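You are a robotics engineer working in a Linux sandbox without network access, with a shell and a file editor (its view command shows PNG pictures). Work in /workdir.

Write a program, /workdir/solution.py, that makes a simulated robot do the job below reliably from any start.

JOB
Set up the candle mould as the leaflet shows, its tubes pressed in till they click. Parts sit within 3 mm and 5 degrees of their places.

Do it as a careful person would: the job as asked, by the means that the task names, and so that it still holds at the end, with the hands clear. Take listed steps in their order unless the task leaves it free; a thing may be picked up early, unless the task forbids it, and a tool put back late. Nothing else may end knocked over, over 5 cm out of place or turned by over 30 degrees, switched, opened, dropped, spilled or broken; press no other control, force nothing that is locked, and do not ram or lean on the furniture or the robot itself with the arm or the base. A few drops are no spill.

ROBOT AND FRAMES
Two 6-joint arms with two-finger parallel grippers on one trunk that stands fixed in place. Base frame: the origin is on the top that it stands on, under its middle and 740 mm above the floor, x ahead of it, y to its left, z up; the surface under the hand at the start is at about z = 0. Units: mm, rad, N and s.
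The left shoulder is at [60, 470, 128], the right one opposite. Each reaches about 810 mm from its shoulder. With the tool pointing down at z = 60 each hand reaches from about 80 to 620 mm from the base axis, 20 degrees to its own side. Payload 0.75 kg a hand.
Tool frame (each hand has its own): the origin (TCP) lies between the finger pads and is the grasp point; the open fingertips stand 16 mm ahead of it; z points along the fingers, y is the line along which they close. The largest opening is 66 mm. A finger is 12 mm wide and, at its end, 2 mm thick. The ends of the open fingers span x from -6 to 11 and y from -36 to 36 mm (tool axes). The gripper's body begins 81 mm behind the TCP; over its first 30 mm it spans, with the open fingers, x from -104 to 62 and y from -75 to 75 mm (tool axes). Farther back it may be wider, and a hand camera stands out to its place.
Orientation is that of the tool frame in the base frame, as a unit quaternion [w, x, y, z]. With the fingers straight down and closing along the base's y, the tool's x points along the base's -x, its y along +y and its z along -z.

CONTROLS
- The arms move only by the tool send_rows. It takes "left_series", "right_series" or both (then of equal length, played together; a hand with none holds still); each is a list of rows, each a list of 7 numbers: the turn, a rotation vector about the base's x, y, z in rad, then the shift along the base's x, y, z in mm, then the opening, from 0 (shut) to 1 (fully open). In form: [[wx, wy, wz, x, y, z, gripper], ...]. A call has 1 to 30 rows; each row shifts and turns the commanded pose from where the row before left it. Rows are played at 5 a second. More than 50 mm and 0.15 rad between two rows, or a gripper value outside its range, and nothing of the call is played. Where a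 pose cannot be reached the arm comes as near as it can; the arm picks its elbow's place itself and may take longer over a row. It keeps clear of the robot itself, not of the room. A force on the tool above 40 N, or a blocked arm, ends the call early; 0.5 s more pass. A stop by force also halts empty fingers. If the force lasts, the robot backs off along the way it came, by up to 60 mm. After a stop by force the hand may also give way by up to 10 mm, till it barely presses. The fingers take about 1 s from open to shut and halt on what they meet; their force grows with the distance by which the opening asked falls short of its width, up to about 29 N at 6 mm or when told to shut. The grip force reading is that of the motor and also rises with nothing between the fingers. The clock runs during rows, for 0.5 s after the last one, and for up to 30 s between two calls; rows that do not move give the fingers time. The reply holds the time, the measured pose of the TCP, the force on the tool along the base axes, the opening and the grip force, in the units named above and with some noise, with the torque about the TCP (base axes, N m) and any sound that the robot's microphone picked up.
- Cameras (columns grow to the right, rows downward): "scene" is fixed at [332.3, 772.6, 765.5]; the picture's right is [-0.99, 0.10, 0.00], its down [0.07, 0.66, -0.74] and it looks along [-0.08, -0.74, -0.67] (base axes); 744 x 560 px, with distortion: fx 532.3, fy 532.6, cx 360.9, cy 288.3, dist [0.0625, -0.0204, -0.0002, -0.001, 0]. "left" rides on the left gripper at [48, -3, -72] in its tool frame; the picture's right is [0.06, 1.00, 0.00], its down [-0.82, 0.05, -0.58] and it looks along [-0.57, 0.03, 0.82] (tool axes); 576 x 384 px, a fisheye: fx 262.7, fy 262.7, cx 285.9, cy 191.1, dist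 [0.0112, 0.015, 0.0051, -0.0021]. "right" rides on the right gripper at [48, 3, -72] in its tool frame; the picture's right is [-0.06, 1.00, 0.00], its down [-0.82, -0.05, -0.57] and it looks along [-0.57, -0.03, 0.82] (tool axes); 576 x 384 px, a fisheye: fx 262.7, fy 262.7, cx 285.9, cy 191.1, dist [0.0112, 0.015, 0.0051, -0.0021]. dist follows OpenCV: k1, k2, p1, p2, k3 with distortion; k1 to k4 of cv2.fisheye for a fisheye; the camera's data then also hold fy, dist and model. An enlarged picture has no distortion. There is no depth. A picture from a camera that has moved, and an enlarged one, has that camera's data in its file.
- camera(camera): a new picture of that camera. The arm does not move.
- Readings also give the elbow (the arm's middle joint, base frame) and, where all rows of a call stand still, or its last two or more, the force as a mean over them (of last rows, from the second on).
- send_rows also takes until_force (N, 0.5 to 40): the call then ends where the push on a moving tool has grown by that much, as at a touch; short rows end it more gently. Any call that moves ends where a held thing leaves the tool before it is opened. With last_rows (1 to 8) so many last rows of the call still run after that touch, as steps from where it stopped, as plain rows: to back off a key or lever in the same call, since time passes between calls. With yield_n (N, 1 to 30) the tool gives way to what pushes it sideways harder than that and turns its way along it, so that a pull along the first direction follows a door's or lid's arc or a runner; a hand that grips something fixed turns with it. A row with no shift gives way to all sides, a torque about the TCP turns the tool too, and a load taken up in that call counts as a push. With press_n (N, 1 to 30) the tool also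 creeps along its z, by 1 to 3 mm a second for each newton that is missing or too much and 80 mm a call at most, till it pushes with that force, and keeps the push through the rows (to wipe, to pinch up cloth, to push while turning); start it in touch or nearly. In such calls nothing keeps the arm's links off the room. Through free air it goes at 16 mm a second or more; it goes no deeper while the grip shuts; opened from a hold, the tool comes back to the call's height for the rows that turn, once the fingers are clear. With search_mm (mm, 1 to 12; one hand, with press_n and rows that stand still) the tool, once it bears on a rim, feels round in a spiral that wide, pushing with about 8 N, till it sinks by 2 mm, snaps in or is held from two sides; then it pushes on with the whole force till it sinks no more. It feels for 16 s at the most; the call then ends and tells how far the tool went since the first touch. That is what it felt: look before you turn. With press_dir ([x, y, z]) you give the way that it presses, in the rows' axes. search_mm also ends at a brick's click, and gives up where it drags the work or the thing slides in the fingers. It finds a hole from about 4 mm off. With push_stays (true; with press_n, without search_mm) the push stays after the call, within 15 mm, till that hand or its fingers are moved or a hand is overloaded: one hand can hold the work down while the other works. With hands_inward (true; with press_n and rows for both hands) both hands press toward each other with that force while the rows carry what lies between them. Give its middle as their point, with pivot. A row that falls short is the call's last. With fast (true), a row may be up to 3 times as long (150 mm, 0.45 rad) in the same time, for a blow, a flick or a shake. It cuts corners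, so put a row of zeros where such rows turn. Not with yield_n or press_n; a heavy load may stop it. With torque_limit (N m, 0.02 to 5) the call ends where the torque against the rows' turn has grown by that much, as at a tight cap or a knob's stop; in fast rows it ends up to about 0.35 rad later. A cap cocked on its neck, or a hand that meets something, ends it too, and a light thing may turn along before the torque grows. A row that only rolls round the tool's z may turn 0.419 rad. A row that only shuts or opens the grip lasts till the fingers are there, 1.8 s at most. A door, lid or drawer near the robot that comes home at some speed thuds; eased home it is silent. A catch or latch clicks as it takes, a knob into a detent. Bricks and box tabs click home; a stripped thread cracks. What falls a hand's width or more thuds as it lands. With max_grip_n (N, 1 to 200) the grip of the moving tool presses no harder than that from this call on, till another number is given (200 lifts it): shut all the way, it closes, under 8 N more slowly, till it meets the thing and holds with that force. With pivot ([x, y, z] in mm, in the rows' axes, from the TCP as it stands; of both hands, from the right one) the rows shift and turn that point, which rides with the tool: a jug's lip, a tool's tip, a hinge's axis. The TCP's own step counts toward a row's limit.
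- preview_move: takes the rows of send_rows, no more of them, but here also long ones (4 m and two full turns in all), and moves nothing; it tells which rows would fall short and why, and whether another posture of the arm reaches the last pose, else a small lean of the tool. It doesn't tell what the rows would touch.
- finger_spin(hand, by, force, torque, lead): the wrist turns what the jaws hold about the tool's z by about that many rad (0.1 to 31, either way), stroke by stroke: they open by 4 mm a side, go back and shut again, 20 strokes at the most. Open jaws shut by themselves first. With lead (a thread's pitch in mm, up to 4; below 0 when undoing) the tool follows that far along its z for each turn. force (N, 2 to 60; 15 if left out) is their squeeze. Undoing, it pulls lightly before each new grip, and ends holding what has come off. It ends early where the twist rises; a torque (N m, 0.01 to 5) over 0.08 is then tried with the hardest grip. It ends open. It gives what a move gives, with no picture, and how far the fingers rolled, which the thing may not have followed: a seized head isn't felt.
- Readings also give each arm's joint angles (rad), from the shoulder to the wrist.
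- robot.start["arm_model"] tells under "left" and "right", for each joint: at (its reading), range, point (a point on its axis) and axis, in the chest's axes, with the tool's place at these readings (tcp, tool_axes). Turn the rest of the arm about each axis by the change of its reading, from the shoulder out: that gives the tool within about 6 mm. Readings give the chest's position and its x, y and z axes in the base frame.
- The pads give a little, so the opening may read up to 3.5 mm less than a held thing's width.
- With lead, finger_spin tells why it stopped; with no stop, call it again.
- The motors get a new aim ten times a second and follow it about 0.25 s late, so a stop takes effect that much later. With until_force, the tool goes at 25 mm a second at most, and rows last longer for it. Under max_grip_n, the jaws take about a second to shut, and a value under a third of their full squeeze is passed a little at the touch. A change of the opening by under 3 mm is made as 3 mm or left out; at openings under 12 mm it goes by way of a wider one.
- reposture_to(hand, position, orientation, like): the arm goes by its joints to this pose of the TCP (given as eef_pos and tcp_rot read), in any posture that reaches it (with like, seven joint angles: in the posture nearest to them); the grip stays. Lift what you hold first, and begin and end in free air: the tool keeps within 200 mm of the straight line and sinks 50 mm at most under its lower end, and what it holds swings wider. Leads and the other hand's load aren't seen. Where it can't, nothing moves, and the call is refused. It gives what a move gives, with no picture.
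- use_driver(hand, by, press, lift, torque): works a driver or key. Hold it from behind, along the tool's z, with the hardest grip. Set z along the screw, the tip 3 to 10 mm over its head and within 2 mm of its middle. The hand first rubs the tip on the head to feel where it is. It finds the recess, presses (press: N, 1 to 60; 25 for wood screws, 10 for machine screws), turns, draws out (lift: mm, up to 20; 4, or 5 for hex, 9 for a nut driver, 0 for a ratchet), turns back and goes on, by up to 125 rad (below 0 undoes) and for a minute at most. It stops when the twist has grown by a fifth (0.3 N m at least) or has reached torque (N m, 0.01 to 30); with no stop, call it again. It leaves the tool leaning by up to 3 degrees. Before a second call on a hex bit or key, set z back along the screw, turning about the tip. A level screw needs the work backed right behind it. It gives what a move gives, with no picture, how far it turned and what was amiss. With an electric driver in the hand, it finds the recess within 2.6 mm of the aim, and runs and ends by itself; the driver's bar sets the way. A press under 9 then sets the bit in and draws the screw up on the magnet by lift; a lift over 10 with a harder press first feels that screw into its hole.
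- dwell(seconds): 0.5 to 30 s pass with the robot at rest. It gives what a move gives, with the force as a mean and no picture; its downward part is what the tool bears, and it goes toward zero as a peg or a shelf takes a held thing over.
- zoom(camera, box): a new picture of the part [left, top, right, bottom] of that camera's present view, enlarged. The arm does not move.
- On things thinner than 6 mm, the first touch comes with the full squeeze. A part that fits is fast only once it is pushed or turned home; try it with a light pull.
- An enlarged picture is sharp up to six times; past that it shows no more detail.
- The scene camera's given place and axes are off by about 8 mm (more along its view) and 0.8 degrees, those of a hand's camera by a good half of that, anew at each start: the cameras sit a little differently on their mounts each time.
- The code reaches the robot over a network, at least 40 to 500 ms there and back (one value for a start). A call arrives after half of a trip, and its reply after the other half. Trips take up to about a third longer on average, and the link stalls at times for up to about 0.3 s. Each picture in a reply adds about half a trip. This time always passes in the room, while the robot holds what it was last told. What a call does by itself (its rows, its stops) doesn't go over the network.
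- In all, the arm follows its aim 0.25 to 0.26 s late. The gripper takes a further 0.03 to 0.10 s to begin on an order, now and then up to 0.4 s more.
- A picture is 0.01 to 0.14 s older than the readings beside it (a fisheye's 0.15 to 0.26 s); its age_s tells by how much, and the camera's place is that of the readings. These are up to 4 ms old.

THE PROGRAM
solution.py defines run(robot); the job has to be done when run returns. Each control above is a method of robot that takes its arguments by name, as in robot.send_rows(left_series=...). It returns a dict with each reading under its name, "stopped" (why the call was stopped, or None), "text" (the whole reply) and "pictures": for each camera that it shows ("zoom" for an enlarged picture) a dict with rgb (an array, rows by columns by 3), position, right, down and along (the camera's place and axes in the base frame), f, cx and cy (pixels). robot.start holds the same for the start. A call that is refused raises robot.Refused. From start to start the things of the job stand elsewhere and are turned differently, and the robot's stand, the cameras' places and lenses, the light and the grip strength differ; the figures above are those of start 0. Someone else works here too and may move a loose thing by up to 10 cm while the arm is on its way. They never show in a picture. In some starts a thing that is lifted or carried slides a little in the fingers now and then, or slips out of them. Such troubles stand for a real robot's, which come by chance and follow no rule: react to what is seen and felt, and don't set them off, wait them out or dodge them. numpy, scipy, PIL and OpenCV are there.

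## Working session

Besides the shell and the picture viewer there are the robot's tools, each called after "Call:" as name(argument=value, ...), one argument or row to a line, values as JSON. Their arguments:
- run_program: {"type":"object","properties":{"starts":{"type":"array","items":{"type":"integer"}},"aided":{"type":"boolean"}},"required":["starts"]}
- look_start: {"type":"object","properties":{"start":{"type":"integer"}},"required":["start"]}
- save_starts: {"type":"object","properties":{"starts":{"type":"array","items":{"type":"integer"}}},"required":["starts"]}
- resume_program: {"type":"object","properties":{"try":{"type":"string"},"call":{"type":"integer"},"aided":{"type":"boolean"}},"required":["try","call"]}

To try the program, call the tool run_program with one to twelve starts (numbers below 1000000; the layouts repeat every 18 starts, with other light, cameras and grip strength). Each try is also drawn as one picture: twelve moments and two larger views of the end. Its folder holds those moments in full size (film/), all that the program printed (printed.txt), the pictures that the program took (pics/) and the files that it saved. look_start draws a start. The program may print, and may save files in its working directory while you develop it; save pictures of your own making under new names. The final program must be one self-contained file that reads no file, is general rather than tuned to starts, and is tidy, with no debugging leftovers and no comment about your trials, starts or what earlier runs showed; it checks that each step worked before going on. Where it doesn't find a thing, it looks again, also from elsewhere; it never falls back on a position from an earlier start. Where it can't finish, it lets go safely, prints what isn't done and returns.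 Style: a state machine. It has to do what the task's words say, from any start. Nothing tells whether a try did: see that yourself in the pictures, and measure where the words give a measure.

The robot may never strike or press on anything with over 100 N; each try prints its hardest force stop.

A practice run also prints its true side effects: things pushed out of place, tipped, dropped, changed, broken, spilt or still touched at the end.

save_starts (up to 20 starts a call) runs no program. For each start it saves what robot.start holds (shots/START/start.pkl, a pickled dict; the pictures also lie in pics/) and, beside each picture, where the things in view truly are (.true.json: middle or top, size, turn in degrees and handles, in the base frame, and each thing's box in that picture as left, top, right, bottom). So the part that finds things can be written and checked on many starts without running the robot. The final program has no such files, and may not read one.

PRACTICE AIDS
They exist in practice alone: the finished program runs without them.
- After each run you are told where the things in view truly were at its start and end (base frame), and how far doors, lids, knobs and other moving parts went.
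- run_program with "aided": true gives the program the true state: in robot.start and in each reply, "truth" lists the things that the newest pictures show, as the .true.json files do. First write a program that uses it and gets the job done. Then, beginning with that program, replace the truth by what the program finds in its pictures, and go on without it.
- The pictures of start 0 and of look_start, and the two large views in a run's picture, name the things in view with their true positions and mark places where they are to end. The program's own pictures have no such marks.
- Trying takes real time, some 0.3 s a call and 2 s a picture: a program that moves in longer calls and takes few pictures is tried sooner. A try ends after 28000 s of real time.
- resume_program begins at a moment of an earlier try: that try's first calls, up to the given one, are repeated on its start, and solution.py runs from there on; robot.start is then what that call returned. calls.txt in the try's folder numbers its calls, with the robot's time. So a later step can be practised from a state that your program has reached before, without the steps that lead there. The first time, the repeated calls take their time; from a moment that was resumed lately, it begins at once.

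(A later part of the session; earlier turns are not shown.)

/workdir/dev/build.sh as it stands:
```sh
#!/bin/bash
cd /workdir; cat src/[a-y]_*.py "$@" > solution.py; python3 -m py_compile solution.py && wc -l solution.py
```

```bash
cd /workdir && cat src/i_plan.py src/f_room.py
```

```text
# ------------------------------------------------------------------ choosing grasps

SEATS = {"tube": SOCKET_FLOOR, "pan": SOCKET_FLOOR + FLANGE_TOP, "bar": SOCKET_FLOOR + FLANGE_TOP + SADDLE_FLOOR}
SEATS["pin"] = SEATS["bar"] + BAR_HEIGHT - PIN_SHAFT
ENTRIES = {"tube": SOCKET_RIM - SOCKET_FLOOR, "pan": TUBE_LENGTH - FLANGE_TOP,     # how deep each goes in
           "bar": SADDLE_TOP - SADDLE_FLOOR, "pin": PIN_SHAFT}
WIDTHS = {"tube": 25.9, "pan": 52.9, "bar": 16.1, "pin": 15.6}
LIFTS = {"tube": 40, "pan": 40, "bar": 40, "pin": PIN_BLOCK_TOP + 10}
HOVER = 45.0
DETOUR = 200.0      # the cost of having to lay a part down and take it anew
PADS, TIPS = np.array([3, 0, 5.5]), np.array([3.4, 0, 15.5])    # in the tool's axes


@dataclass
class Grasp:
    tool: np.ndarray    # the tool's pose in the part's axes
    cost: float


def side_grasp(height, dip, depth, cost):
    """Across a round part; with the part upright, the tool dips below level and has its camera on top."""
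    turn = spin(1, (90 + dip) * DEG) @ spin(2, np.pi)
    return Grasp(pose(Z * height, turn) @ pose(Z * depth - TIPS), cost)


def top_grasp(along, height, lean, cost):
    """Across a long part from above; leaning raises the camera."""
    tip = (along, 0, height + 5 * abs(np.sin(lean * DEG)))
    return Grasp(pose(tip, spin(1, (180 + lean) * DEG)) @ pose(-TIPS), cost)


AWKWARD = 12.0      # the cost of a grasp that is used only where no better one has room
GRASPS = {
    "tube": [side_grasp(height, dip, 10, abs(height - 84) / 12 + abs(dip - 27) / 7)
             for height in (60, 72, 84, 93) for dip in (5, 13, 20, 27, 35, 43)]
    + [side_grasp(height, dip, 10, AWKWARD + abs(height - 60) / 20)
       for height in (20, 45, 90) for dip in (-30, -12, 10, 35, 55)],
    "pin": [side_grasp(PIN_LENGTH - 9, dip, depth, cost + 6.5 - depth) for depth in (6.5, 4)
            for dip, cost in ((-40, AWKWARD), (-15, AWKWARD), (0, 6), (10, 3), (20, 1), (30, 0), (40, 1.5), (50, 10))],
    "pan": [top_grasp(along, 3.5, lean, abs(along) / 12 + abs(lean - 10) / 10 + AWKWARD * (abs(along) > 50))
            for along in (-65, -40, -20, 0, 20, 40, 65) for lean in (-25, -10, 0, 10, 20, 30)],
    "bar": [top_grasp(along, 4.0, lean, abs(along) / 12 + abs(lean - 10) / 10 + AWKWARD * (abs(along) > 50))
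            for along in (-72, -50, -25, 0, 25, 50, 72) for lean in (-25, -10, 0, 10, 20, 30)]}
for long_part in ("pan", "bar"):     # one that has tumbled is taken off its middle, which is left to the other hand
    GRASPS[long_part] += [Grasp(inv(rest) @ top_grasp(along, 4.0, lean, 0).tool, AWKWARD + abs(abs(along) - 42) / 5)
                          for rest in RESTS[long_part][1:] for along in (-70, -42, -15, 15, 42, 70)
                          for lean in (-20, 0, 20)]
SHAFT_WIDTH = 3.8   # a fallen pin whose head is hemmed in is taken by its shaft
SHAFT_GRASPS = [side_grasp(height, dip, 3, AWKWARD + abs(height - 85) / 12 + abs(dip) / 15)
                for height in (20, 42, 65, 85, 105, 120) for dip in (-45, -25, 0, 25, 45)]
RIM_GAP = 20.5      # fingers that are open this wide straddle the bar and bear on a tube's rim


def alike(kind):
    """The turns that leave a part looking the same."""
    return pose(turn=spin(2, np.arange(0, 360, 15 if kind in ROUND else 180) * DEG))


def release_gap(kind):
    return min(WIDTHS[kind] + 14, FULL_GAP)


def backed(tool, distance):
    return tool @ pose(-Z * distance)


def ease(q):
    """Grows as a posture nears the ends of the joints' ranges."""
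    spare = np.minimum(q - JOINT_LOW, JOINT_HIGH - q)
    return (np.maximum(1 - spare / np.array([0.3, 0.2, 0.35, 0.2, 0.2, 0.2]), 0) ** 2).sum(-1) * 5


def crowding(room):
    """Grows as the room around the hand shrinks."""
    return np.where(room > 1.5, 40 / (np.clip(room, 1.5, 30) + 1), np.inf)


@dataclass
class Plan:
    cost: float
    arm: Arm
    thing: Thing
    grasp: np.ndarray       # the tool's pose in the thing's axes as it lies
    gap: float              # the opening with which the fingers come
    width: float            # of what they close on
    goal: np.ndarray = None  # the pose that the thing is to get
    slot: float = None


class Planner:
    def __init__(self, room):
        self.room = room

    def seat(self, kind, slot):
        return self.room.one("base").T @ pose((slot, 0, SEATS[kind]))

    def track_costs(self, arm, tracks, gap, **things):
        """For runs of tool poses (..., step, 4, 4): how good each is; infinite if the arm can't follow it."""
        q = arm.solve(tracks)
        smooth = np.abs(np.diff(q, axis=-2)).max((-1, -2)) < 0.9
        q[~smooth] = np.nan
        room = self.room.clearance(arm, q, gap, other_arm=False, **things).min(-1)
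        return np.where(smooth, crowding(room) + ease(np.nan_to_num(q)).max(-1), np.inf)

    def taking(self, arm, thing, grasps, width, floor=0.0):
        """For each grasp that has room, the best plan to take the thing with it."""
        tools = np.array([alike(thing.kind) @ grasp.tool for grasp in grasps])
        at = thing.T @ tools
        lift = LIFTS[thing.kind]
        tracks = np.stack([backed(at, HOVER), backed(at, HOVER / 2), at, shifted(at, Z * lift / 2),
                           shifted(at, Z * lift)], -3)
        gaps = np.unique(np.minimum(width + np.array([7, 12, 20]), FULL_GAP))
        costs = np.array([self.track_costs(arm, tracks, gap, handled=thing, floor=floor) + 40 / (gap - width)
                          for gap in gaps])
        costs += 12 * np.abs(at[..., 2, 1])
        best = [np.unravel_index(costs[:, g].argmin(), costs[:, g].shape) for g in range(len(grasps))]
        return [Plan(costs[k, g, turn] + grasps[g].cost, arm, thing, tools[g, turn], gaps[k], width)
                for g, (k, turn) in enumerate(best) if np.isfinite(costs[k, g, turn])]

    def setting(self, arm, thing, grasps, goals, depth):
        """For each tool pose on a part: the least cost of setting it down at a goal, and the pose for that."""
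        goals = (np.reshape(goals, (-1, 1, 4, 4)) @ alike(thing.kind)).reshape(-1, 4, 4)
        at = goals @ np.array(grasps)[:, None]
        tracks = np.stack([shifted(at, Z * (depth + 20)), shifted(at, Z * depth / 2), at,
                           backed(at, HOVER / 2), backed(at, HOVER)], -3)
        costs = self.track_costs(arm, tracks, release_gap(thing.kind), gone=thing)
        return costs.min(1), goals[costs.argmin(1)]

    def finished(self, plans, slots):
        """These ways to hold one part in one hand, each with every slot that it can be set into."""
        found = []
        for slot in slots if plans else ():
            arm, thing = plans[0].arm, plans[0].thing
            seat = self.seat(thing.kind, slot)
            if self.room.is_free(thing, seat):
                costs, goals = self.setting(arm, thing, [p.grasp for p in plans], seat, ENTRIES[thing.kind])
                found += [replace(plan, cost=plan.cost + cost, goal=goal, slot=slot)
                          for plan, cost, goal in zip(plans, costs, goals) if np.isfinite(cost)]
        return found

    def plans(self, thing, slots):
        """Ways to take the thing and set it into one of the slots; at a high cost, to take it only."""
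        found = []
        for arm in self.room.rig.arms:
            takes = self.taking(arm, thing, GRASPS[thing.kind], WIDTHS[thing.kind])
            found += self.finished(takes, slots)
            if thing.kind == "pin" and not thing.upright:
                takes += self.taking(arm, thing, SHAFT_GRASPS, SHAFT_WIDTH, floor=-2.5)
            found += [replace(plan, cost=plan.cost + DETOUR) for plan in takes]
        return found

    def hindrance(self, tube, slots):
        """The least cost of taking a loose tube when others have been set into these slots."""
        standing = [Thing("tube", self.seat("tube", slot), slot) for slot in slots]
        self.room.things += standing
        handy = [grasp for grasp in GRASPS["tube"] if grasp.cost < AWKWARD]
        costs = [plan.cost for arm in self.room.rig.arms for plan in self.taking(arm, tube, handy, WIDTHS["tube"])]
        del self.room.things[-len(standing):]
        return min([DETOUR, *costs])

    def look_ahead(self, plans, things, slots):
        """Add to each plan how much it gets in the way of taking the other tubes."""
        for tube in things if len(slots) > 1 and things[0].kind == "tube" else ():
            if np.linalg.norm(tube.middle - self.room.one("base").middle) < 240:
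                at_worst = self.hindrance(tube, slots)
                next_up = {slot: self.hindrance(tube, [slot]) for slot in slots}
                for plan in plans:
                    plan.cost += (plan.thing is not tube) * (at_worst + next_up.get(plan.slot, 0)) / 2

    def pressing(self, tube):
        """The best way to bring the fingertips onto a tube's rim, going by the pan if that is on."""
        guide = next((pan for pan in self.room.all("pan") if pan.slot is not None), tube)
        along, _, height = apply(inv(guide.T) @ tube.T, Z * TUBE_LENGTH)
        rim = pose((min(SLOTS, key=lambda slot: abs(slot - along)), 0, height))
        plans = []
        for arm, lean in itertools.product(self.room.rig.arms, (0, -8, 8, -15, 15)):
            tools = rim @ alike(guide.kind) @ top_grasp(0, 0, lean, 0).tool
            tracks = np.stack([backed(guide.T @ tools, far) for far in (2 * HOVER, HOVER, 8)], -3)
            costs = self.track_costs(arm, tracks, RIM_GAP + 9, handled=guide) + abs(lean)
            costs += np.abs(np.nan_to_num(arm.solve(tracks[:, -1])) - arm.q).sum(1)
            plans.append(Plan(costs.min(), arm, guide, tools[costs.argmin()], RIM_GAP + 9, RIM_GAP))
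        return min(plans, key=lambda plan: plan.cost)

    def handing_over(self, giver, slots):
        """A posture in which to hold the part out, and the other hand's plan for it; None if there is none."""
        thing, taker = giver.holding, self.room.rig.other(giver)
        gap = release_gap(thing.kind)
        plans = [Plan(grasp.cost, taker, thing, grasp.tool, gap, WIDTHS[thing.kind]) for grasp in GRASPS[thing.kind]]
        plans = [replace(plan, grasp=turn @ plan.grasp)
                 for plan in self.finished(plans, slots[:1]) for turn in alike(thing.kind)[::1 + (thing.kind in ROUND)]]
        own, other = hand_balls(gap), hand_balls(gap + 10)
        for plan in plans:
            tools = giver.in_hand @ np.array([plan.grasp, backed(plan.grasp, HOVER)])
            between = ball_gaps(apply(tools, own[:, :3]), own[:, 3], other[:, :3], other[:, 3]).min()
            plan.cost += 3 * crowding(between - 6)
        plans = sorted((plan for plan in plans if np.isfinite(plan.cost)), key=lambda plan: plan.cost)
        places = self.room.random.uniform((220, -160, 240), (420, 160, 380), (4000, 3))
        poses = pose(places, Rotation.random(len(places), random_state=self.room.random).as_matrix())
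        poses = poses[self.room.clearance(giver, giver.solve(poses @ inv(giver.in_hand)), load=giver.load,
                                          floor=SAFE_HEIGHT, other_arm=False) > 20]
        held_out, options = giver.solve(poses @ inv(giver.in_hand)), []
        for plan in plans[:16]:
            tracks = np.stack([backed(poses @ plan.grasp, far) for far in (2 * HOVER, HOVER, 0)], -3)
            costs = self.track_costs(taker, tracks, gap, gone=thing, floor=SAFE_HEIGHT) + ease(held_out)
            costs += plan.cost + 6 * tracks[:, 0, 2, 2] + 6 * np.abs(poses[:, 2, 0])
            for k in np.argsort(costs)[:8]:
                (centres, radii), theirs = giver.balls(held_out[k]), taker.balls(taker.solve(tracks[k]), gap)
                if np.isfinite(costs[k]) and ball_gaps(centres[-14:], radii[-14:], *theirs).min() > 30:
                    options.append((costs[k], held_out[k], plan))
        return min(options, key=lambda option: option[0])[1:] if options else None

    def resting_place(self, arm, slots):
        """A free place on the table for the held part, if possible one from which it can be set in."""
        thing = arm.holding
        spots = np.array([(x, arm.side * y, 10) for x in range(150, 460, 30) for y in range(-90, 460, 30)], float)
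        free = np.min([shape.distance(apply(inv(T), spots)) for shape, T in
                       self.room.fixed + self.room.scenery(thing)], 0)
        merit = np.minimum(free, 150) - 0.15 * np.linalg.norm(spots - (320, arm.side * 200, 10), axis=1)
        options = []
        for spot, rest in itertools.product(spots[np.argsort(-merit)[:12:3]], RESTS[thing.kind]):
            goals = [flat_pose(*spot[:2], yaw) @ rest for yaw in np.arange(0, 360, 30) * DEG]
            for goal in [goal for goal in goals if self.room.is_free(thing, goal, 12)]:
                (cost,), (goal,) = self.setting(arm, thing, [inv(arm.in_hand)], goal, 20)
                options.append((cost, goal))
        options = sorted((option for option in options if np.isfinite(option[0])), key=lambda option: option[0])
        for _, goal in options[:16:2]:
            thing.T = goal
            if any(plan.slot is not None for plan in self.plans(thing, slots)):
                return goal
        return options[0][1] if options else None

    def place_below(self, arm):
        """The held part's pose when it has been lowered as far as there is room."""
        drops = np.outer(np.arange(0, 600, 3), -Z)
        room = self.room.clearance(arm, arm.solve(shifted(arm.tool, drops), False), load=arm.load)
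        return shifted(arm.carried, drops[np.argmax(room < min(room[0], 0) - 2)])


# ------------------------------------------------------------------ keeping clear

TALLEST, SAFE_HEIGHT = 265.0, 160.0     # of anything on the table, and of the loose parts
REARMOST = -250.0       # no part of an arm goes farther back than the robot itself stands
TABLE_TRUST = 8.0       # the fingers may come this much nearer to the table than to anything on it


def shortened(way, clear):
    """The corners of a way, after its start, that cannot be skipped."""
    here = 0
    while here < len(way) - 1:
        here = next(k for k in range(len(way) - 1, here, -1) if k == here + 1 or clear(way[here], way[k]))
        yield way[here]


class Room:
    """What stands on the table, and ways for an arm between it."""

    def __init__(self, rig):
        self.rig, self.things, self.table = rig, [], None
        self.mirages = []   # what seemed to be a thing from afar and was none
        self.fixed = [(MAST, np.eye(4))] + [(ARM_FOOT, pose(a.shoulder * (1, 1, 0))) for a in rig.arms]
        self.random = np.random.default_rng(0)

    def all(self, kind):
        return [thing for thing in self.things if thing.kind == kind]

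    def one(self, kind):
        return next(iter(self.all(kind)), None)

    def scenery(self, *without):
        return [(thing.shape, thing.T) for thing in self.things if thing not in without]

    def over_table(self, points):
        return (points[..., :2] @ self.table[:, :2].T + self.table[:, 2]).max(-1) < -10

    def overlaps(self, thing):
        """Would the thing stand inside another? Only pins stand in their block."""
        centre, radius = thing.shape.bounds()
        points = apply(thing.T, np.vstack([centre, centre + 0.8 * (thing.shape.points[::5] - centre)]))
        others = [t for t in self.things if {t.kind, thing.kind} != {"pin", "pin block"}]
        return any(shape.distance(apply(inv(T), points)).min() < -1.5 or np.linalg.norm(
            apply(T, shape.bounds()[0]) - points[0]) < 15 for shape, T in self.fixed + [(t.shape, t.T) for t in others])

    def is_mirage(self, thing):
        return any(other.kind == thing.kind and np.linalg.norm(other.middle - thing.middle) < 20
                   for other in self.mirages)

    def is_free(self, thing, T, margin=-3.0):
        """Is there room for a part at that pose, between the loose things or, with a margin, all things?"""
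        balls = PART_BALLS[thing.kind]
        others = [(t.shape, t.T) for t in self.things if t is not thing and (
            margin > 0 or t.slot is None and t.kind in PART_BALLS)]
        return all(shape.room_for(apply(inv(place) @ T, balls[:, :3]), balls[:, 3]) > margin
                   for shape, place in self.fixed + others)

    def clearance(self, arm, q, gap=None, load=None, handled=None, gone=None, floor=0.0, other_arm=True):
        """The least room (mm) around the arm in each posture.

        load: a part's kind and pose in the hand. handled: a thing that the fingers may touch.
        gone: a thing that will have been taken away by then.
        """
        q = np.asarray(q)
        out = np.full(q.shape[:-1], -np.inf)
        valid = ~np.isnan(q).any(-1)
        if not valid.any():
            return out
        centres, radii = arm.balls(q[valid], gap)
        links, link_radii = centres[:, -12:], radii[-12:]
        centres, radii = centres[:, :-5], radii[:-5]
        if load:
            balls = PART_BALLS[load[0]]
            carried = apply(arm.chain(q[valid])[0] @ load[1], balls[:, :3])
            centres, radii = np.concatenate([carried, centres], 1), np.r_[balls[:, 3], radii]
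        bulky = radii > 12.5
        above = centres[..., 2] - radii - np.broadcast_to(floor, valid.shape)[valid][:, None]
        above += np.where(bulky, 0, np.clip(4 * above, 0, TABLE_TRUST))
        room = np.minimum(above.min(1), (links[..., 0] - link_radii).min(1) - REARMOST)
        for shape, T in self.fixed + self.scenery(arm.holding, handled, gone):
            room = np.minimum(room, shape.room_for(apply(inv(T), centres), radii))
        if handled:
            room = np.minimum(room, handled.shape.room_for(apply(inv(handled.T), centres[:, bulky]), radii[bulky]))
        bulky[-9:] = False
        room = np.minimum(room, 22 + ball_gaps(centres[:, bulky], radii[bulky], links[:, :7], link_radii[:7]))
        room = np.minimum(room, ball_gaps(centres[:, :-7], radii[:-7], links[:, 7:], link_radii[7:]))
        if other_arm:
            other = self.rig.other(arm)
            room = np.minimum(room, ball_gaps(centres, radii, *other.balls(other.q)) - 20)
        out[valid] = room
        return out

    def route(self, arm, goal, margin, floor, thorough):
        """Corners of a clear way in joint space, or None. Near its ends it may be as tight as they are."""
        load, ends = arm.load, np.array([arm.q, goal])
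        end_places = arm.chain(ends)[0][:, :3, 3]
        end_room = self.clearance(arm, ends, load=load)
        end_height = self.clearance(arm, ends, load=load, floor=floor)

        def clear(a, b):
            q = np.linspace(a, b, int(np.abs(b - a).max() / 0.035) + 3)
            apart = arm.chain(q)[0][:, None, :3, 3] - end_places
            need = np.minimum(margin, (end_room - 2 + 0.2 * np.linalg.norm(apart, axis=-1)).min(1))
            height = np.minimum(0, (end_height - 3 + 0.6 * np.linalg.norm(apart[..., :2], axis=-1)).min(1))
            return (self.clearance(arm, q, load=load, floor=floor + height - need) >= need).all()

        def raised(q):
            tool = arm.chain(q)[0]
            inward = unit((arm.shoulder - tool[:3, 3]) * (1, 1, 0))
            lifts = [Z * up + inward * back for up in (40, 90, 150, 220) for back in (0, 40, 90)]
            found = arm.solve(shifted(tool, np.array(lifts)))
            return [q] + [p for p in found[~np.isnan(found).any(1)] if clear(q, p)]

        if clear(*ends):
            return [goal]
        starts, goals = raised(ends[0]), raised(goal)
        ways = [[a, b] for a in starts for b in goals]
        for _ in range(80):
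            a, b = (side[self.random.integers(len(side))] for side in (starts, goals))
            via = (a + b) / 2 + self.random.normal((0, -0.4, 0, 0, 0, 0), (0.3, 0.3, 0.3, 0.6, 0.4, 0.6))
            ways.append([a, np.clip(via, JOINT_LOW, JOINT_HIGH), b])
        weights = np.array([3, 3, 2, 1, 1, 0.5])
        ways.sort(key=lambda way: np.linalg.norm(np.diff([ends[0], *way, goal], axis=0) * weights, axis=1).sum())
        for way in ways:
            if all(clear(a, b) for a, b in zip(way, way[1:])):
                return [*way, goal]
        return self.grope(arm, ends, clear) if thorough else None

    def grope(self, arm, ends, clear):
        """Grow ways out of both ends by small random moves of the tool, till two of them can be joined."""
        trees = [[end] for end in ends[:, None].tolist()]
        for attempt in range(1500):
            own, other = trees[attempt % 2], trees[1 - attempt % 2]
            way = own[int(len(own) * self.random.random() ** 0.5)]
            move = self.random.normal((0, 0, 0, 0, 0, 20), (0.25, 0.25, 0.25, 40, 40, 30))
            q = arm.solve(twisted(arm.chain(way[-1])[0], move))
            if not np.isnan(q).any() and clear(np.array(way[-1]), q):
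                own.append([*way, q])
                rest = min(other, key=lambda rest: np.abs(rest[-1] - q).sum())
                if clear(q, np.array(rest[-1])):
                    way = np.array(own[-1] + rest[::-1])
                    return list(shortened(way[::-1] if attempt % 2 else way, clear))
        return None

    def go(self, arm, goal, floor=None):
        """Travel above the height of loose things where that can be done: they may have been moved."""
        if np.isnan(goal).any():
            raise Stopped("the arm cannot reach that pose")
        floor = floor or (SAFE_HEIGHT if self.things else TALLEST)
        for margin, lower, thorough in ((25, 0, False), (12, 0, False), (15, 60, False), (8, 110, False), (8, 140, True)):
            corners = self.route(arm, goal, margin, floor - lower, thorough)
            if corners:
                return self.rig.travel(arm, corners, 36 if margin > 10 else 12)
        raise Stopped("there is no clear way")

    def viewpoints(self, arm, eye, target, floor=0.0):
        """Postures that put the hand's camera at the eye, looking at the target."""
        camera = pose(eye, turn_onto(-Z, np.subtract(target, eye)) @ spin(0, np.pi))
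        q = arm.solve(camera @ pose(turn=spin(2, np.arange(0, 360, 10) * DEG)) @ inv(arm.mount))
        return q[self.clearance(arm, q, floor=floor, other_arm=False) > 10]
```

```bash
cd /workdir && dev/build.sh dev/hooks.py && cat dev/hooks.py && cat tmp/a8.py && head -c 1500 runs/032_start109/printed.txt
```

```text
2499 solution.py


# ---- development hooks (not part of the final program)
import sys,os,pickle,time,traceback
sys.path.insert(0,'/workdir/dev')
from rec import Rec
np.set_printoptions(precision=2,suppress=True,linewidth=170)
LOG=open('out.txt','w'); REC=[None]
def ncall(): return len(REC[0].log)-1
def log(*a): print(f'[{ncall()}]',*a,file=LOG,flush=True)
def dd(t): return np.r_[t[:3]/DEG,t[3:]].round(1)
def _draw(view,shape,T,others):
    im=view.rgb[:,:,::-1].copy(); o=Outline(view,shape,T,others)
    if len(o.pixels):
        w,g=view.edges_across(o.pixels,o.normals,4); hit=((np.abs(w)<1.5)&(g>0.3)).any(1)
        for p,h in zip(o.pixels,hit): cv2.circle(im,(int(p[0]*8+.5),int(p[1]*8+.5)),7,(0,255,0) if h else (255,0,255),-1,cv2.LINE_AA,3)
    return im
_fit=fit_shape; NF=[0]
def fit_shape(views,shape,T0,ways,tries=4):
    f=_fit(views,shape,T0,ways,tries); who=sys._getframe(1).f_code.co_name
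    if who not in('see_landmarks','sharpened','see_base','see_fingers','best_slant') and not(who=='fit_held' and sys._getframe(2).f_code.co_name=='<genexpr>'):
        if who in('fit','fit_held'): who=sys._getframe(2).f_code.co_name
        if who=='fit_near': who=sys._getframe(3).f_code.co_name
        name=[k for k,s in SHAPES.items() if s is shape]; NF[0]+=1; os.makedirs('fits',exist_ok=True); v,others=views[0]
        log(f'   fit{NF[0]}',who,name[0] if name else '?',f'{f.score:.2f} n{f.count} m{f.merit:.2f}',dd(twist_between(T0,f.T)))
        cv2.imwrite(f'fits/{NF[0]}.jpg',_draw(v,shape,f.T,others))
        pickle.dump(dict(call=ncall(),kind=name[0] if name else None,T0=T0,T=f.T,ways=ways,cam=v.T,tool=v.tool,gap=v.gap,who=who,lens={k:x for k,x in v.lens.items() if k!='rgb'},
            others=[([k for k,s in SHAPES.items() if s is sh] or ['fingers'])[0:1]+[T] for sh,T in others]),open(f'fits/{NF[0]}.pkl','wb'))
    return f
_settle=Rig.settle
def settle(self,arm,goal,point,*a,**k):
    n=ncall(); e0=np.linalg.norm(apply(arm.tool,point)-apply(goal,point)); _settle(self,arm,goal,point,*a,**k)
    log(f'   settle {e0:.1f} ->',(apply(arm.tool,point)-apply(goal,point)).round(1),(twist_between(goal,arm.tool)[:3]/DEG).round(1),ncall()-n)
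Rig.settle=settle
def last(): return [r for n,k,r in REC[0].log if 'clock' in r][-1]
def save_state(job,name,state):
    job.state_name=state
    r=job.rig.robot; job.rig.robot=None; c=job.scout.calibration; keep=c.sightings,c.bearings; c.sightings,c.bearings=[],[]
    job.ncall=ncall()+getattr(job,'call0',0); open(f'state_{name}.pkl','wb').write(_dumps(job)); job.rig.robot=r; c.sightings,c.bearings=keep
import io
class _P(pickle.Pickler):
    def persistent_id(s,o): return o.__name__ if isinstance(o,type) and globals().get(o.__name__) is o and o.__module__==__name__ else None
class _U(pickle.Unpickler):
    def persistent_load(s,n): return globals()[n]
def _dumps(o):
    import copyreg
    class P(_P):
        def reducer_override(s,x):
            if type(x).__module__==__name__ and not isinstance(x,type) and hasattr(x,'__dict__'): return (copyreg._reconstructor,(type(x),object,None),x.__dict__)
            return NotImplemented
    b=io.BytesIO(); P(b).dump(o); return b.getvalue()
def load_state(path,robot):
    job=_U(open(path,'rb')).load(); job.rig.robot=robot; job.call0=job.ncall
    job.room.fixed=Room(job.rig).fixed; job.room.__dict__.setdefault('mirages',[])
    for k,v in dict(unproven=[]).items(): job.__dict__.setdefault(k,v)
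    return job
def resumed(robot):
    return load_state(open('/workdir/tmp/resume_'+os.getcwd().split('start')[-1]).read().strip(),robot) if robot.start['clock']>1 else None
def print(*a,file=None,**k):
    import builtins
    builtins.print(*a,file=file,**k) if file else (builtins.print(*a),log('PRINT',*a))
def _wrap_state(name):
    f=getattr(Job,name)
    def g(self):
        if name in('choose',) and self.room.things: save_state(self,f'{ncall()+getattr(self,"call0",0)}',name)
        p=self.plan
        log('>>',name,f'{last()["clock"]:.0f}s c{self.rig.clicked}',(p.arm.name,p.thing.kind,p.thing.middle.round(),p.slot,round(p.cost,1),p.gap) if name=='take' else '')
        if name in('set_in','take','release','press','carry','recover','search','put_down','press_down','check'): save_state(self,f'{ncall()+getattr(self,"call0",0)}',name)
        try: r=f(self)
        except (Failed,Stopped): raise
        except Exception: log(traceback.format_exc()); raise
        if name in('survey','search'): log([(t.kind,*t.middle[:2].round().astype(int).tolist()) for t in self.room.things if t.slot is None])
        return r
    g.__name__=name; setattr(Job,name,g)
for _n in [n for n,f in vars(Job).items() if callable(f) and f.__code__.co_argcount==1 and n not in('due','__init__','unpressed','seated','press_is_due')]: _wrap_state(_n)
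def _rep(arm,tag,goal=None):
    r=last(); log('  ',tag,dd(twist_between(goal,arm.carried)) if goal is not None else '',r.get(arm.name+'_mean force') or r[arm.name+'_wrist_force'],arm.gap,r[arm.name+'_grip_force'],[l for l in r['text'].split('\n') if 'heard' in l])
_push=Rig.push
def push(self,arm,goal,force,point,*a,**k):
    _push(self,arm,goal,force,point,*a,**k); _rep(arm,f'push {np.linalg.norm(force):.0f} {dd(twist_between(goal,arm.tool))}')
Rig.push=push
_lower=Hands.lower
def lower(self,arm,goal):
    _rep(arm,'lined',goal); r=_lower(self,arm,goal); _rep(arm,f'lowered {r}',goal); return r
Hands.lower=lower
_inspect=Hands.inspect
def inspect(self,arm,thing):
    r=_inspect(self,arm,thing)
    log('   inspect',r[0],thing.kind,'' if r[1] is None else dd(twist_between(thing.T,r[1]))); return r
Hands.inspect=inspect
def run(robot):
    R=REC[0]=Rec(robot); t0=time.time(); c0=time.process_time()
    try:
        J=resumed(R) or Job(R)
        J.run(getattr(J,getattr(J,'state_name','survey')))
    except Exception: log(traceback.format_exc())
    finally: R.save(); log('END real',round(time.time()-t0),'cpu',round(time.process_time()-c0),'MB',__import__('resource').getrusage(0).ru_maxrss//1024)
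_call=Rig.call
def call(self,control,**k):
    r=_call(self,control,**k); h=[l for l in r['text'].split('\n') if 'heard' in l]
    if h: log('   HEARD',h,sys._getframe(1).f_code.co_name,[sys._getframe(i).f_code.co_name for i in range(2,7)])
    return r
Rig.call=call
_slant=best_slant
def best_slant(views,room,kind,guesses):
    f=_slant(views,room,kind,guesses); log('   SLANT',kind,len(views),len(guesses),f'{f.score:.2f} n{f.count}',None if f.T is None else (Thing(kind,f.T).middle.round(),f.T[:3,2].round(2)))
    return f
exec(open('dev/dv.py').read())
import os
def job_at(run,call):
    c=max(k for k in (int(f[6:-4]) for f in os.listdir('runs/'+run) if f.startswith('state_')) if k<=call)
    J=load_job(run,c); J.room.fixed=Room(J.rig).fixed; J.room.__dict__.setdefault('mirages',[]); return J
def views_of(run,J):
    rig,V=log_views(run)
    for a,b in zip(rig.arms,J.rig.arms): a.offset,a.mount=b.offset,b.mount
    return {v.i:place_view(v) for v in V}
def crop(v,p,size=200,im=None):
    u,w=v.project(p); return cv2.getRectSubPix(np.ascontiguousarray(v.rgb[:,:,::-1]) if im is None else im,(size,size),(float(u),float(w)))
class Replay:
    class Refused(Exception): pass
    def __init__(s,L,i): s.L,s.i=L,i
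    def __getattr__(s,n):
        def f(**k):
            s.i+=1; nn,kk,r=s.L[s.i]; assert nn==n,(s.i,nn,n); return r
        return f
The candle mould is set up.
```

Call:
run_program(
  starts=[127],
)

```text
start 127: the program ran to its end; ended at 490 s after 204 calls; force stops 0; side effects: none; picture: runs/034_start127/film.png
truly, at the start (base frame, mm): pouring pan middle [328.0, 230.0, 13.0], turned -2.0 degrees; wick bar middle [145.0, 138.0, 9.0], turned 15.0 degrees; wick pin middle [99.0, -309.0, 79.0], turned 90.0 degrees; wick pin middle [99.0, -249.0, 79.0], turned 90.0 degrees; wick pin middle [99.0, -189.0, 79.0], turned 90.0 degrees; mould tube middle [164.0, -308.0, 14.0], turned 7.0 degrees; mould tube middle [267.0, -430.0, 14.0], turned 90.0 degrees; mould tube middle [-34.0, -180.0, 14.0], turned -14.0 degrees; tube block middle [220.0, -270.0, 11.0], turned 90.0 degrees; pin block middle [100.0, -250.0, 25.0], turned 90.0 degrees
truly, at the end (base frame, mm): pouring pan middle [328.0, 230.0, 13.0], turned -2.0 degrees; wick bar middle [145.0, 138.0, 9.0], turned 15.0 degrees; wick pin middle [99.0, -309.0, 79.0], turned 90.0 degrees; wick pin middle [99.0, -249.0, 79.0], turned 90.0 degrees; wick pin middle [99.0, -189.0, 79.0], turned 90.0 degrees; mould tube middle [164.0, -308.0, 14.0], turned 7.0 degrees; mould tube middle [190.0, 60.0, 80.0], turned 112.0 degrees; mould tube middle [190.0, -60.0, 80.0], turned -136.0 degrees; tube block middle [220.0, -270.0, 11.0], turned 90.0 degrees; pin block middle [100.0, -250.0, 25.0], turned 90.0 degrees
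carry: stopped in row 6 (right hand): the held thing left the tool; the commanded pose is now the measured one
take: the tube is not under the hand
choose: the tube is not where it was
choose: the tube is not where it was
choose: the tube is not where it was
choose: no hand can take the tube
choose: no hand can take the tube
choose: no hand can take the tube
choose: no hand can take the tube
choose: no hand can take the tube
choose: no hand can take the tube
choose: no hand can take the tube
choose: no hand can take the tube
choose: no hand can take the tube
choose: no hand can take the tube
choose: no hand can take the tube
choose: no hand can take the tube
Not done: 1 tube(s) not set in, 1 pan(s) not set in, 1 bar(s) not set in, 3 pin(s) not set in
```

```bash
cd /workdir && grep -v "settle\|push " runs/034_start127/out.txt | cut -c1-200 | head -150; ls runs/034_start127 | tr '\n' ' '; grep ">> take\|>> put_down" runs/032_start109/out.txt | head
```

```text
[0] >> survey 0s c0 
[43] [('base', 190, 0), ('leaflet', -190, 118), ('pin block', 98, -249), ('pin', 94, -308), ('pin', 96, -188), ('pin', 95, -248), ('tube block', 217, -270), ('pan', 331, 227), ('bar', 146, 138), ('tub
[43] >> choose 87s c0 
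[45]    fit1 examine tube 0.86 n205 m0.47 [-0.  -0.  -1.3 -1.3  0.7  1.5]
[45]    fit2 examine tube 0.60 n205 m0.29 [ 0.  -0.  -1.3 -0.5 -2.   1. ]
[48]    fit3 examine tube 0.43 n205 m0.25 [ 0.  -0.   0.6  3.3 -4.9  0.4]
[48]    fit4 examine tube 0.68 n205 m0.39 [ 0.  -0.   0.7  2.2 -3.3  0.2]
[50]    fit5 examine tube 0.60 n205 m0.35 [ 0.  -0.   0.7 -2.7 -2.9  0.8]
[50]    fit6 examine tube 0.83 n205 m0.53 [ 0.  -0.   0.8 -4.4 -1.9  0.4]
[50] >> take 123s c0 ('right', 'tube', array([ -35., -178.,   15.]), -60.0, np.float64(6.9), np.float64(45.9))
[56]    fit7 measure tube 0.94 n232 m0.59 [ 0.3 -0.1  0.   0.2  0.8 -0.1]
[58]    fit8 measure tube 0.95 n229 m0.59 [ 0.1 -0.   0.   0.   0.2  0.1]
[62] >> carry 154s c0 
[63]    fit9 measure_held tube 0.86 n223 m0.50 [ 0.1  0.  -0.2  0.1 -0.7 -0.3]
[65] >> set_in 165s c0 
[66]    fit10 measure_held tube 0.95 n223 m0.59 [-0.  0. -0. -0. -0. -0.]
[66]    fit11 measure base 0.87 n291 m0.52 [-0.1 -0.3 -0.1  1.   0.1  0.3]
[71]    fit12 measure_held tube 0.95 n223 m0.59 [-0. -0. -0.  0. -0.  0.]
[71]    fit13 measure base 0.95 n320 m0.57 [ 0.  -0.3 -0.1  1.1  0.1  0.4]
[73]    fit14 measure_held tube 0.96 n223 m0.60 [-0. -0. -0.  0. -0. -0.]
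[73]    fit15 measure base 0.95 n329 m0.57 [ 0.1 -0.3 -0.1  1.3 -0.   0.5]
[73]    lined [-0.1  0.1  0.   0.  -0.3 20.4] [-1.5, -2.0, -2.1] 25.0 32.5 []
[74]    lowered True [-0.2  0.2 -0.   0.7  0.6  0.7] [1.4, 0.1, 1.3] 25.0 32.8 []
[74] >> press 180s c0 
[77]    HEARD ['heard: snap'] play ['push', 'push', 'press_held', 'press', 'g']
[78] >> release 188s c1 
[81]    fit16 measure base 0.93 n534 m0.56 [ 0.1 -0.2 -0.1  1.6  0.2  0.8]
[81]    fit17 inspect tube 0.96 n206 m0.59 [-0.1  0.1 -0.   0.1 -0.1 -0.4]
[81]    fit18 inspect tube 0.96 n205 m0.59 [-0.2  0.1 -0.   0.1 -0.2 -0.4]
[81]    inspect True tube 
[81] >> choose 192s c1 
[81] >> take 192s c1 ('right', 'tube', array([ 262., -431.,   16.]), 60.0, np.float64(14.0), np.float64(37.9))
[88]    fit19 measure tube 0.93 n231 m0.55 [ 0.   0.4  0.   0.7  0.2 -0.5]
[90]    fit20 measure tube 0.87 n229 m0.53 [ 0.   0.   0.   0.3 -0.2 -0.1]
[96] >> carry 230s c1 
[97]    fit21 measure_held tube 0.93 n219 m0.59 [ 0.1  0.1  0.6  0.8 -1.   0.1]
[98] PRINT carry: stopped in row 6 (right hand): the held thing left the tool; the commanded pose is now the measured one
[98] >> recover 235s c1 
[101] >> choose 241s c1 
[101] >> check 241s c1 
[105]    fit22 measure base 0.95 n461 m0.61 [-0.3 -0.3 -0.1  0.3 -0.8  0.1]
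[105]    fit23 inspect tube 0.91 n182 m0.58 [ 0.1  0.   0.   0.6 -0.  -0.4]
[105]    fit24 inspect tube 0.91 n182 m0.58 [ 0.1 -0.   0.   0.6 -0.  -0.5]
[105]    inspect True tube 
[105] >> choose 248s c1 
[105] >> search 248s c1 
[107] [('base', 190, 0), ('leaflet', -190, 118), ('pin block', 98, -249), ('pin', 94, -308), ('pin', 96, -188), ('pin', 95, -248), ('tube block', 217, -270), ('pan', 331, 227), ('bar', 146, 138), ('tu
[107] >> choose 254s c1 
[109]    fit25 examine tube 0.55 n202 m0.26 [ 0.  -0.  -7.1 10.   6.6  0.4]
[109]    fit26 examine tube 0.53 n208 m0.25 [-0.  -0.  -7.1  8.6 -8.2 -0.5]
[111]    fit27 examine tube 0.54 n208 m0.32 [-0.  -0.  -7.   9.2  6.5  1.4]
[111]    fit28 examine tube 0.62 n214 m0.34 [-0.  -0.  -8.5  7.7 -9.9  0.7]
[111] >> take 261s c1 ('right', 'tube', array([ 289., -486.,   16.]), 60.0, np.float64(11.5), np.float64(45.9))
[117]    fit29 measure tube 0.48 n235 m0.21 [-0.1 -0.9  1.2  5.2  1.   1. ]
[117]    fit30 measure tube 0.51 n235 m0.27 [-0.2 -1.5  1.2 12.   0.1  0.9]
[117] PRINT take: the tube is not under the hand
[117] >> recover 280s c1 
[118] >> choose 283s c1 
[118] >> search 283s c1 
[121] [('base', 190, 0), ('leaflet', -190, 118), ('pin block', 98, -249), ('pin', 94, -308), ('pin', 96, -188), ('pin', 95, -248), ('tube block', 217, -270), ('pan', 331, 227), ('bar', 146, 138), ('tu
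[121] >> choose 289s c1 
[123]    fit31 examine tube 0.23 n205 m0.13 [-0.  -0.  -1.2 -0.4  0.3 -0.5]
[123]    fit32 examine tube 0.23 n205 m0.09 [ 0.  -0.  -0.8 -2.2  4.8  0.9]
[125]    fit33 examine tube 0.28 n240 m0.15 [-0.   0.  -1.2 -1.6  0.7  0.2]
[125]    fit34 examine tube 0.35 n207 m0.19 [-0.   0.  -1.2 -3.5  3.4  0.2]
[125] PRINT choose: the tube is not where it was
[125] >> recover 296s c1 
[125] >> choose 296s c1 
[125] >> search 296s c1 
[127] [('base', 190, 0), ('leaflet', -190, 118), ('pin block', 98, -249), ('pin', 94, -308), ('pin', 96, -188), ('pin', 95, -248), ('tube block', 217, -270), ('pan', 331, 227), ('bar', 146, 138), ('tu
[127] >> choose 299s c1 
[129]    fit35 examine tube 0.12 n204 m0.05 [-0.   0.  -3.7 -4.6 -1.4  0.9]
[129]    fit36 examine tube 0.23 n205 m0.11 [-0.   0.   1.5  0.2 -0.1 -0.7]
[131]    fit37 examine tube 0.21 n240 m0.11 [ 0.   0.   1.8 -3.   4.3 -0.2]
[131]    fit38 examine tube 0.26 n208 m0.13 [-0.   0.   1.7  0.8  0.1  0.4]
[131] PRINT choose: the tube is not where it was
[131] >> recover 306s c1 
[131] >> choose 306s c1 
[131] >> search 306s c1 
[133] [('base', 190, 0), ('leaflet', -190, 118), ('pin block', 98, -249), ('pin', 94, -308), ('pin', 96, -188), ('pin', 95, -248), ('tube block', 217, -270), ('pan', 331, 227), ('bar', 146, 138), ('tu
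[133] >> choose 310s c1 
[135]    fit39 examine tube 0.29 n206 m0.14 [ 0.  -0.   1.8  2.7 -0.2  0.6]
[135]    fit40 examine tube 0.25 n204 m0.12 [-0.   0.   1.8  5.2 -4.3 -0.7]
[137]    fit41 examine tube 0.28 n240 m0.14 [ 0.  -0.   1.9  2.9  0.1  1.3]
[137]    fit42 examine tube 0.29 n208 m0.14 [ 0.   0.   1.9  3.6 -3.9  0.2]
[137] PRINT choose: the tube is not where it was
[137] >> recover 318s c1 
[137] >> choose 318s c1 
[137] >> search 318s c1 
[147]    SLANT tube 3 985 0.83 n623 (array([ 300., -487.,   16.]), array([ 0.99, -0.13,  0.03]))
[147] [('base', 190, 0), ('leaflet', -190, 118), ('pin block', 98, -249), ('pin', 94, -308), ('pin', 96, -188), ('pin', 95, -248), ('tube block', 217, -270), ('pan', 331, 227), ('bar', 146, 138), ('tu
[147] >> choose 338s c1 
[147] >> take 338s c1 ('right', 'tube', array([ 300., -487.,   16.]), 60.0, np.float64(15.6), np.float64(37.9))
[152]    fit43 measure tube 0.88 n233 m0.54 [ 0.   0.  -0.  -0.8 -0.3 -0.3]
[154]    fit44 measure tube 0.93 n228 m0.54 [-0.  -0.   0.   0.1 -0.  -0.2]
[159] >> carry 392s c1 
[160]    fit45 measure_held tube 0.93 n225 m0.59 [ 0.  -0.   0.   1.  -0.1 -0.2]
[162] >> set_in 408s c1 
[163]    fit46 measure_held tube 0.90 n221 m0.55 [ 2.   2.8  0.1 -4.2  3.  -0.2]
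[163]    fit47 measure base 0.82 n265 m0.48 [ 0.  -0.5  0.   0.7 -0.1  0.9]
[168]    fit48 measure_held tube 0.91 n221 m0.57 [-0.1 -0.1 -0.   0.1 -0.1  0. ]
[168]    fit49 measure base 0.84 n194 m0.46 [ 0.  -0.4  0.1  0.5 -0.2  1.2]
[173]    fit50 measure_held tube 0.92 n221 m0.58 [-0. -0. -0.  0. -0. -0.]
[173]    fit51 measure base 0.86 n166 m0.45 [ 0.1 -0.2  0.   0.6  0.1  0.6]
[173]    lined [ 0.2  0.  -0.  -0.1  0.7 22.5] [-0.4, 0.6, -1.1] 23.9 33.3 []
[174]    lowered True [ 0.1  0.3 -0.2 -0.1  0.8  0.2] [-1.2, -1.3, -1.8] 23.9 32.6 []
[174] >> press 427s c1 
[176]    HEARD ['heard: snap'] play ['push', 'push', 'press_held', 'press', 'g']
[177] >> release 433s c2 
[180]    fit52 measure base 0.87 n267 m0.49 [-0.3 -0.1  0.1  0.9  0.   0.6]
[180]    fit53 inspect tube 0.94 n203 m0.59 [ 0.2 -0.1  0.   0.4 -0.1 -0.6]
[180]    fit54 inspect tube 0.94 n202 m0.60 [ 0.2 -0.3  0.   0.6 -0.1 -0.6]
[180]    inspect True tube 
[180] >> choose 438s c2 
[180] PRINT choose: no hand can take the tube
[180] >> recover 438s c2 
[180] >> choose 438s c2 
[183]    fit55 examine tube 0.84 n205 m0.52 [-0.   0.   0.   0.1  1.6  1.1]
[183]    fit56 examine tube 0.61 n206 m0.36 [ 0.  -0.   0.1  0.4  0.4  1.3]
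[183] PRINT choose: no hand can take the tube
[183] >> recover 446s c2 
[183] >> choose 446s c2 
[185]    fit57 examine tube 0.85 n205 m0.52 [-0.  -0.  -0.   0.1  0.5  0.9]
[185]    fit58 examine tube 0.60 n206 m0.36 [-0.   0.   0.   0.3 -0.7  1.1]
[185] PRINT choose: no hand can take the tube
[185] >> recover 449s c2 
[185] >> choose 449s c2 
[187]    fit59 examine tube 0.85 n206 m0.52 [ 0.  -0.  -0.   0.2 -0.1  1.1]
[187]    fit60 examine tube 0.60 n205 m0.36 [-0.  -0.   0.   0.4 -1.4  1.1]
[187] PRINT choose: no hand can take the tube
[187] >> recover 454s c2 
[187] >> choose 454s c2 
[189]    fit61 examine tube 0.83 n205 m0.51 [-0.   0.   0.  -0.2  0.3  0.8]
[189]    fit62 examine tube 0.59 n205 m0.35 [ 0.  0. -0. -0. -1.  1.]
[189] PRINT choose: no hand can take the tube
[189] >> recover 457s c2 
[189] >> choose 457s c2 
[191]    fit63 examine tube 0.84 n206 m0.52 [-0.   0.  -0.  -0.4  0.5  1.2]
[191]    fit64 examine tube 0.60 n206 m0.36 [-0.  -0.  -0.  -0.4 -0.8  1.2]
[191] PRINT choose: no hand can take the tube
[191] >> recover 461s c2 
[191] >> choose 461s c2 
[193]    fit65 examine tube 0.85 n205 m0.52 [-0.  -0.   0.   0.3 -0.   1. ]
[193]    fit66 examine tube 0.63 n206 m0.37 [-0.   0.  -0.   0.5 -1.3  1.1]
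[193] PRINT choose: no hand can take the tube
[193] >> recover 465s c2 
[193] >> choose 465s c2 
[195]    fit67 examine tube 0.84 n205 m0.51 [-0.   0.   0.   0.   0.4  1.1]
[195]    fit68 examine tube 0.60 n205 m0.36 [-0.   0.  -0.   0.2 -0.9  1.1]
[195] PRINT choose: no hand can take the tube
calls.txt film film.png fits log.pkl out.txt pics printed.txt solution.py state_101.pkl state_105.pkl state_107.pkl state_111.pkl state_117.pkl state_118.pkl state_121.pkl state_125.pkl state_127.pkl state_131.pkl state_133.pkl state_137.pkl state_147.pkl state_159.pkl state_162.pkl state_174.pkl state_177.pkl state_180.pkl state_183.pkl state_185.pkl state_187.pkl state_189.pkl state_191.pkl state_193.pkl state_195.pkl state_197.pkl state_199.pkl state_201.pkl state_43.pkl state_50.pkl state_62.pkl state_65.pkl state_74.pkl state_78.pkl state_81.pkl state_96.pkl state_98.pkl [47] >> take 114s c0 ('right', 'tube', array([ -34., -179.,   15.]), -60.0, np.float64(6.8), np.float64(45.9))
[82] >> take 184s c1 ('right', 'tube', array([ 263., -433.,   17.]), 60.0, np.float64(13.4), np.float64(37.9))
[120] >> take 263s c2 ('right', 'tube', array([ 163., -310.,   15.]), None, np.float64(225.8), np.float64(32.9))
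[134] >> put_down 291s c2 
[142] >> take 312s c2 ('right', 'tube', array([ 419., -212.,   17.]), 0.0, np.float64(13.3), np.float64(45.9))
[182] >> take 392s c3 ('left', 'pan', array([331., 227.,  10.]), 0.0, np.float64(8.9), np.float64(66.0))
[216] >> take 462s c3 ('left', 'bar', array([146., 137.,   9.]), 0.0, np.float64(11.8), np.float64(36.1))
[249] >> take 525s c3 ('right', 'pin', array([  96., -189.,  144.]), -60.0, np.float64(8.8), np.float64(35.6))
[299] >> take 624s c3 ('left', 'pin', array([  96., -249.,  144.]), 60.0, np.float64(10.1), np.float64(35.6))
[347] >> take 721s c3 ('right', 'pin', array([  92., -308.,  144.]), 0.0, np.float64(10.4), np.float64(35.6))
```

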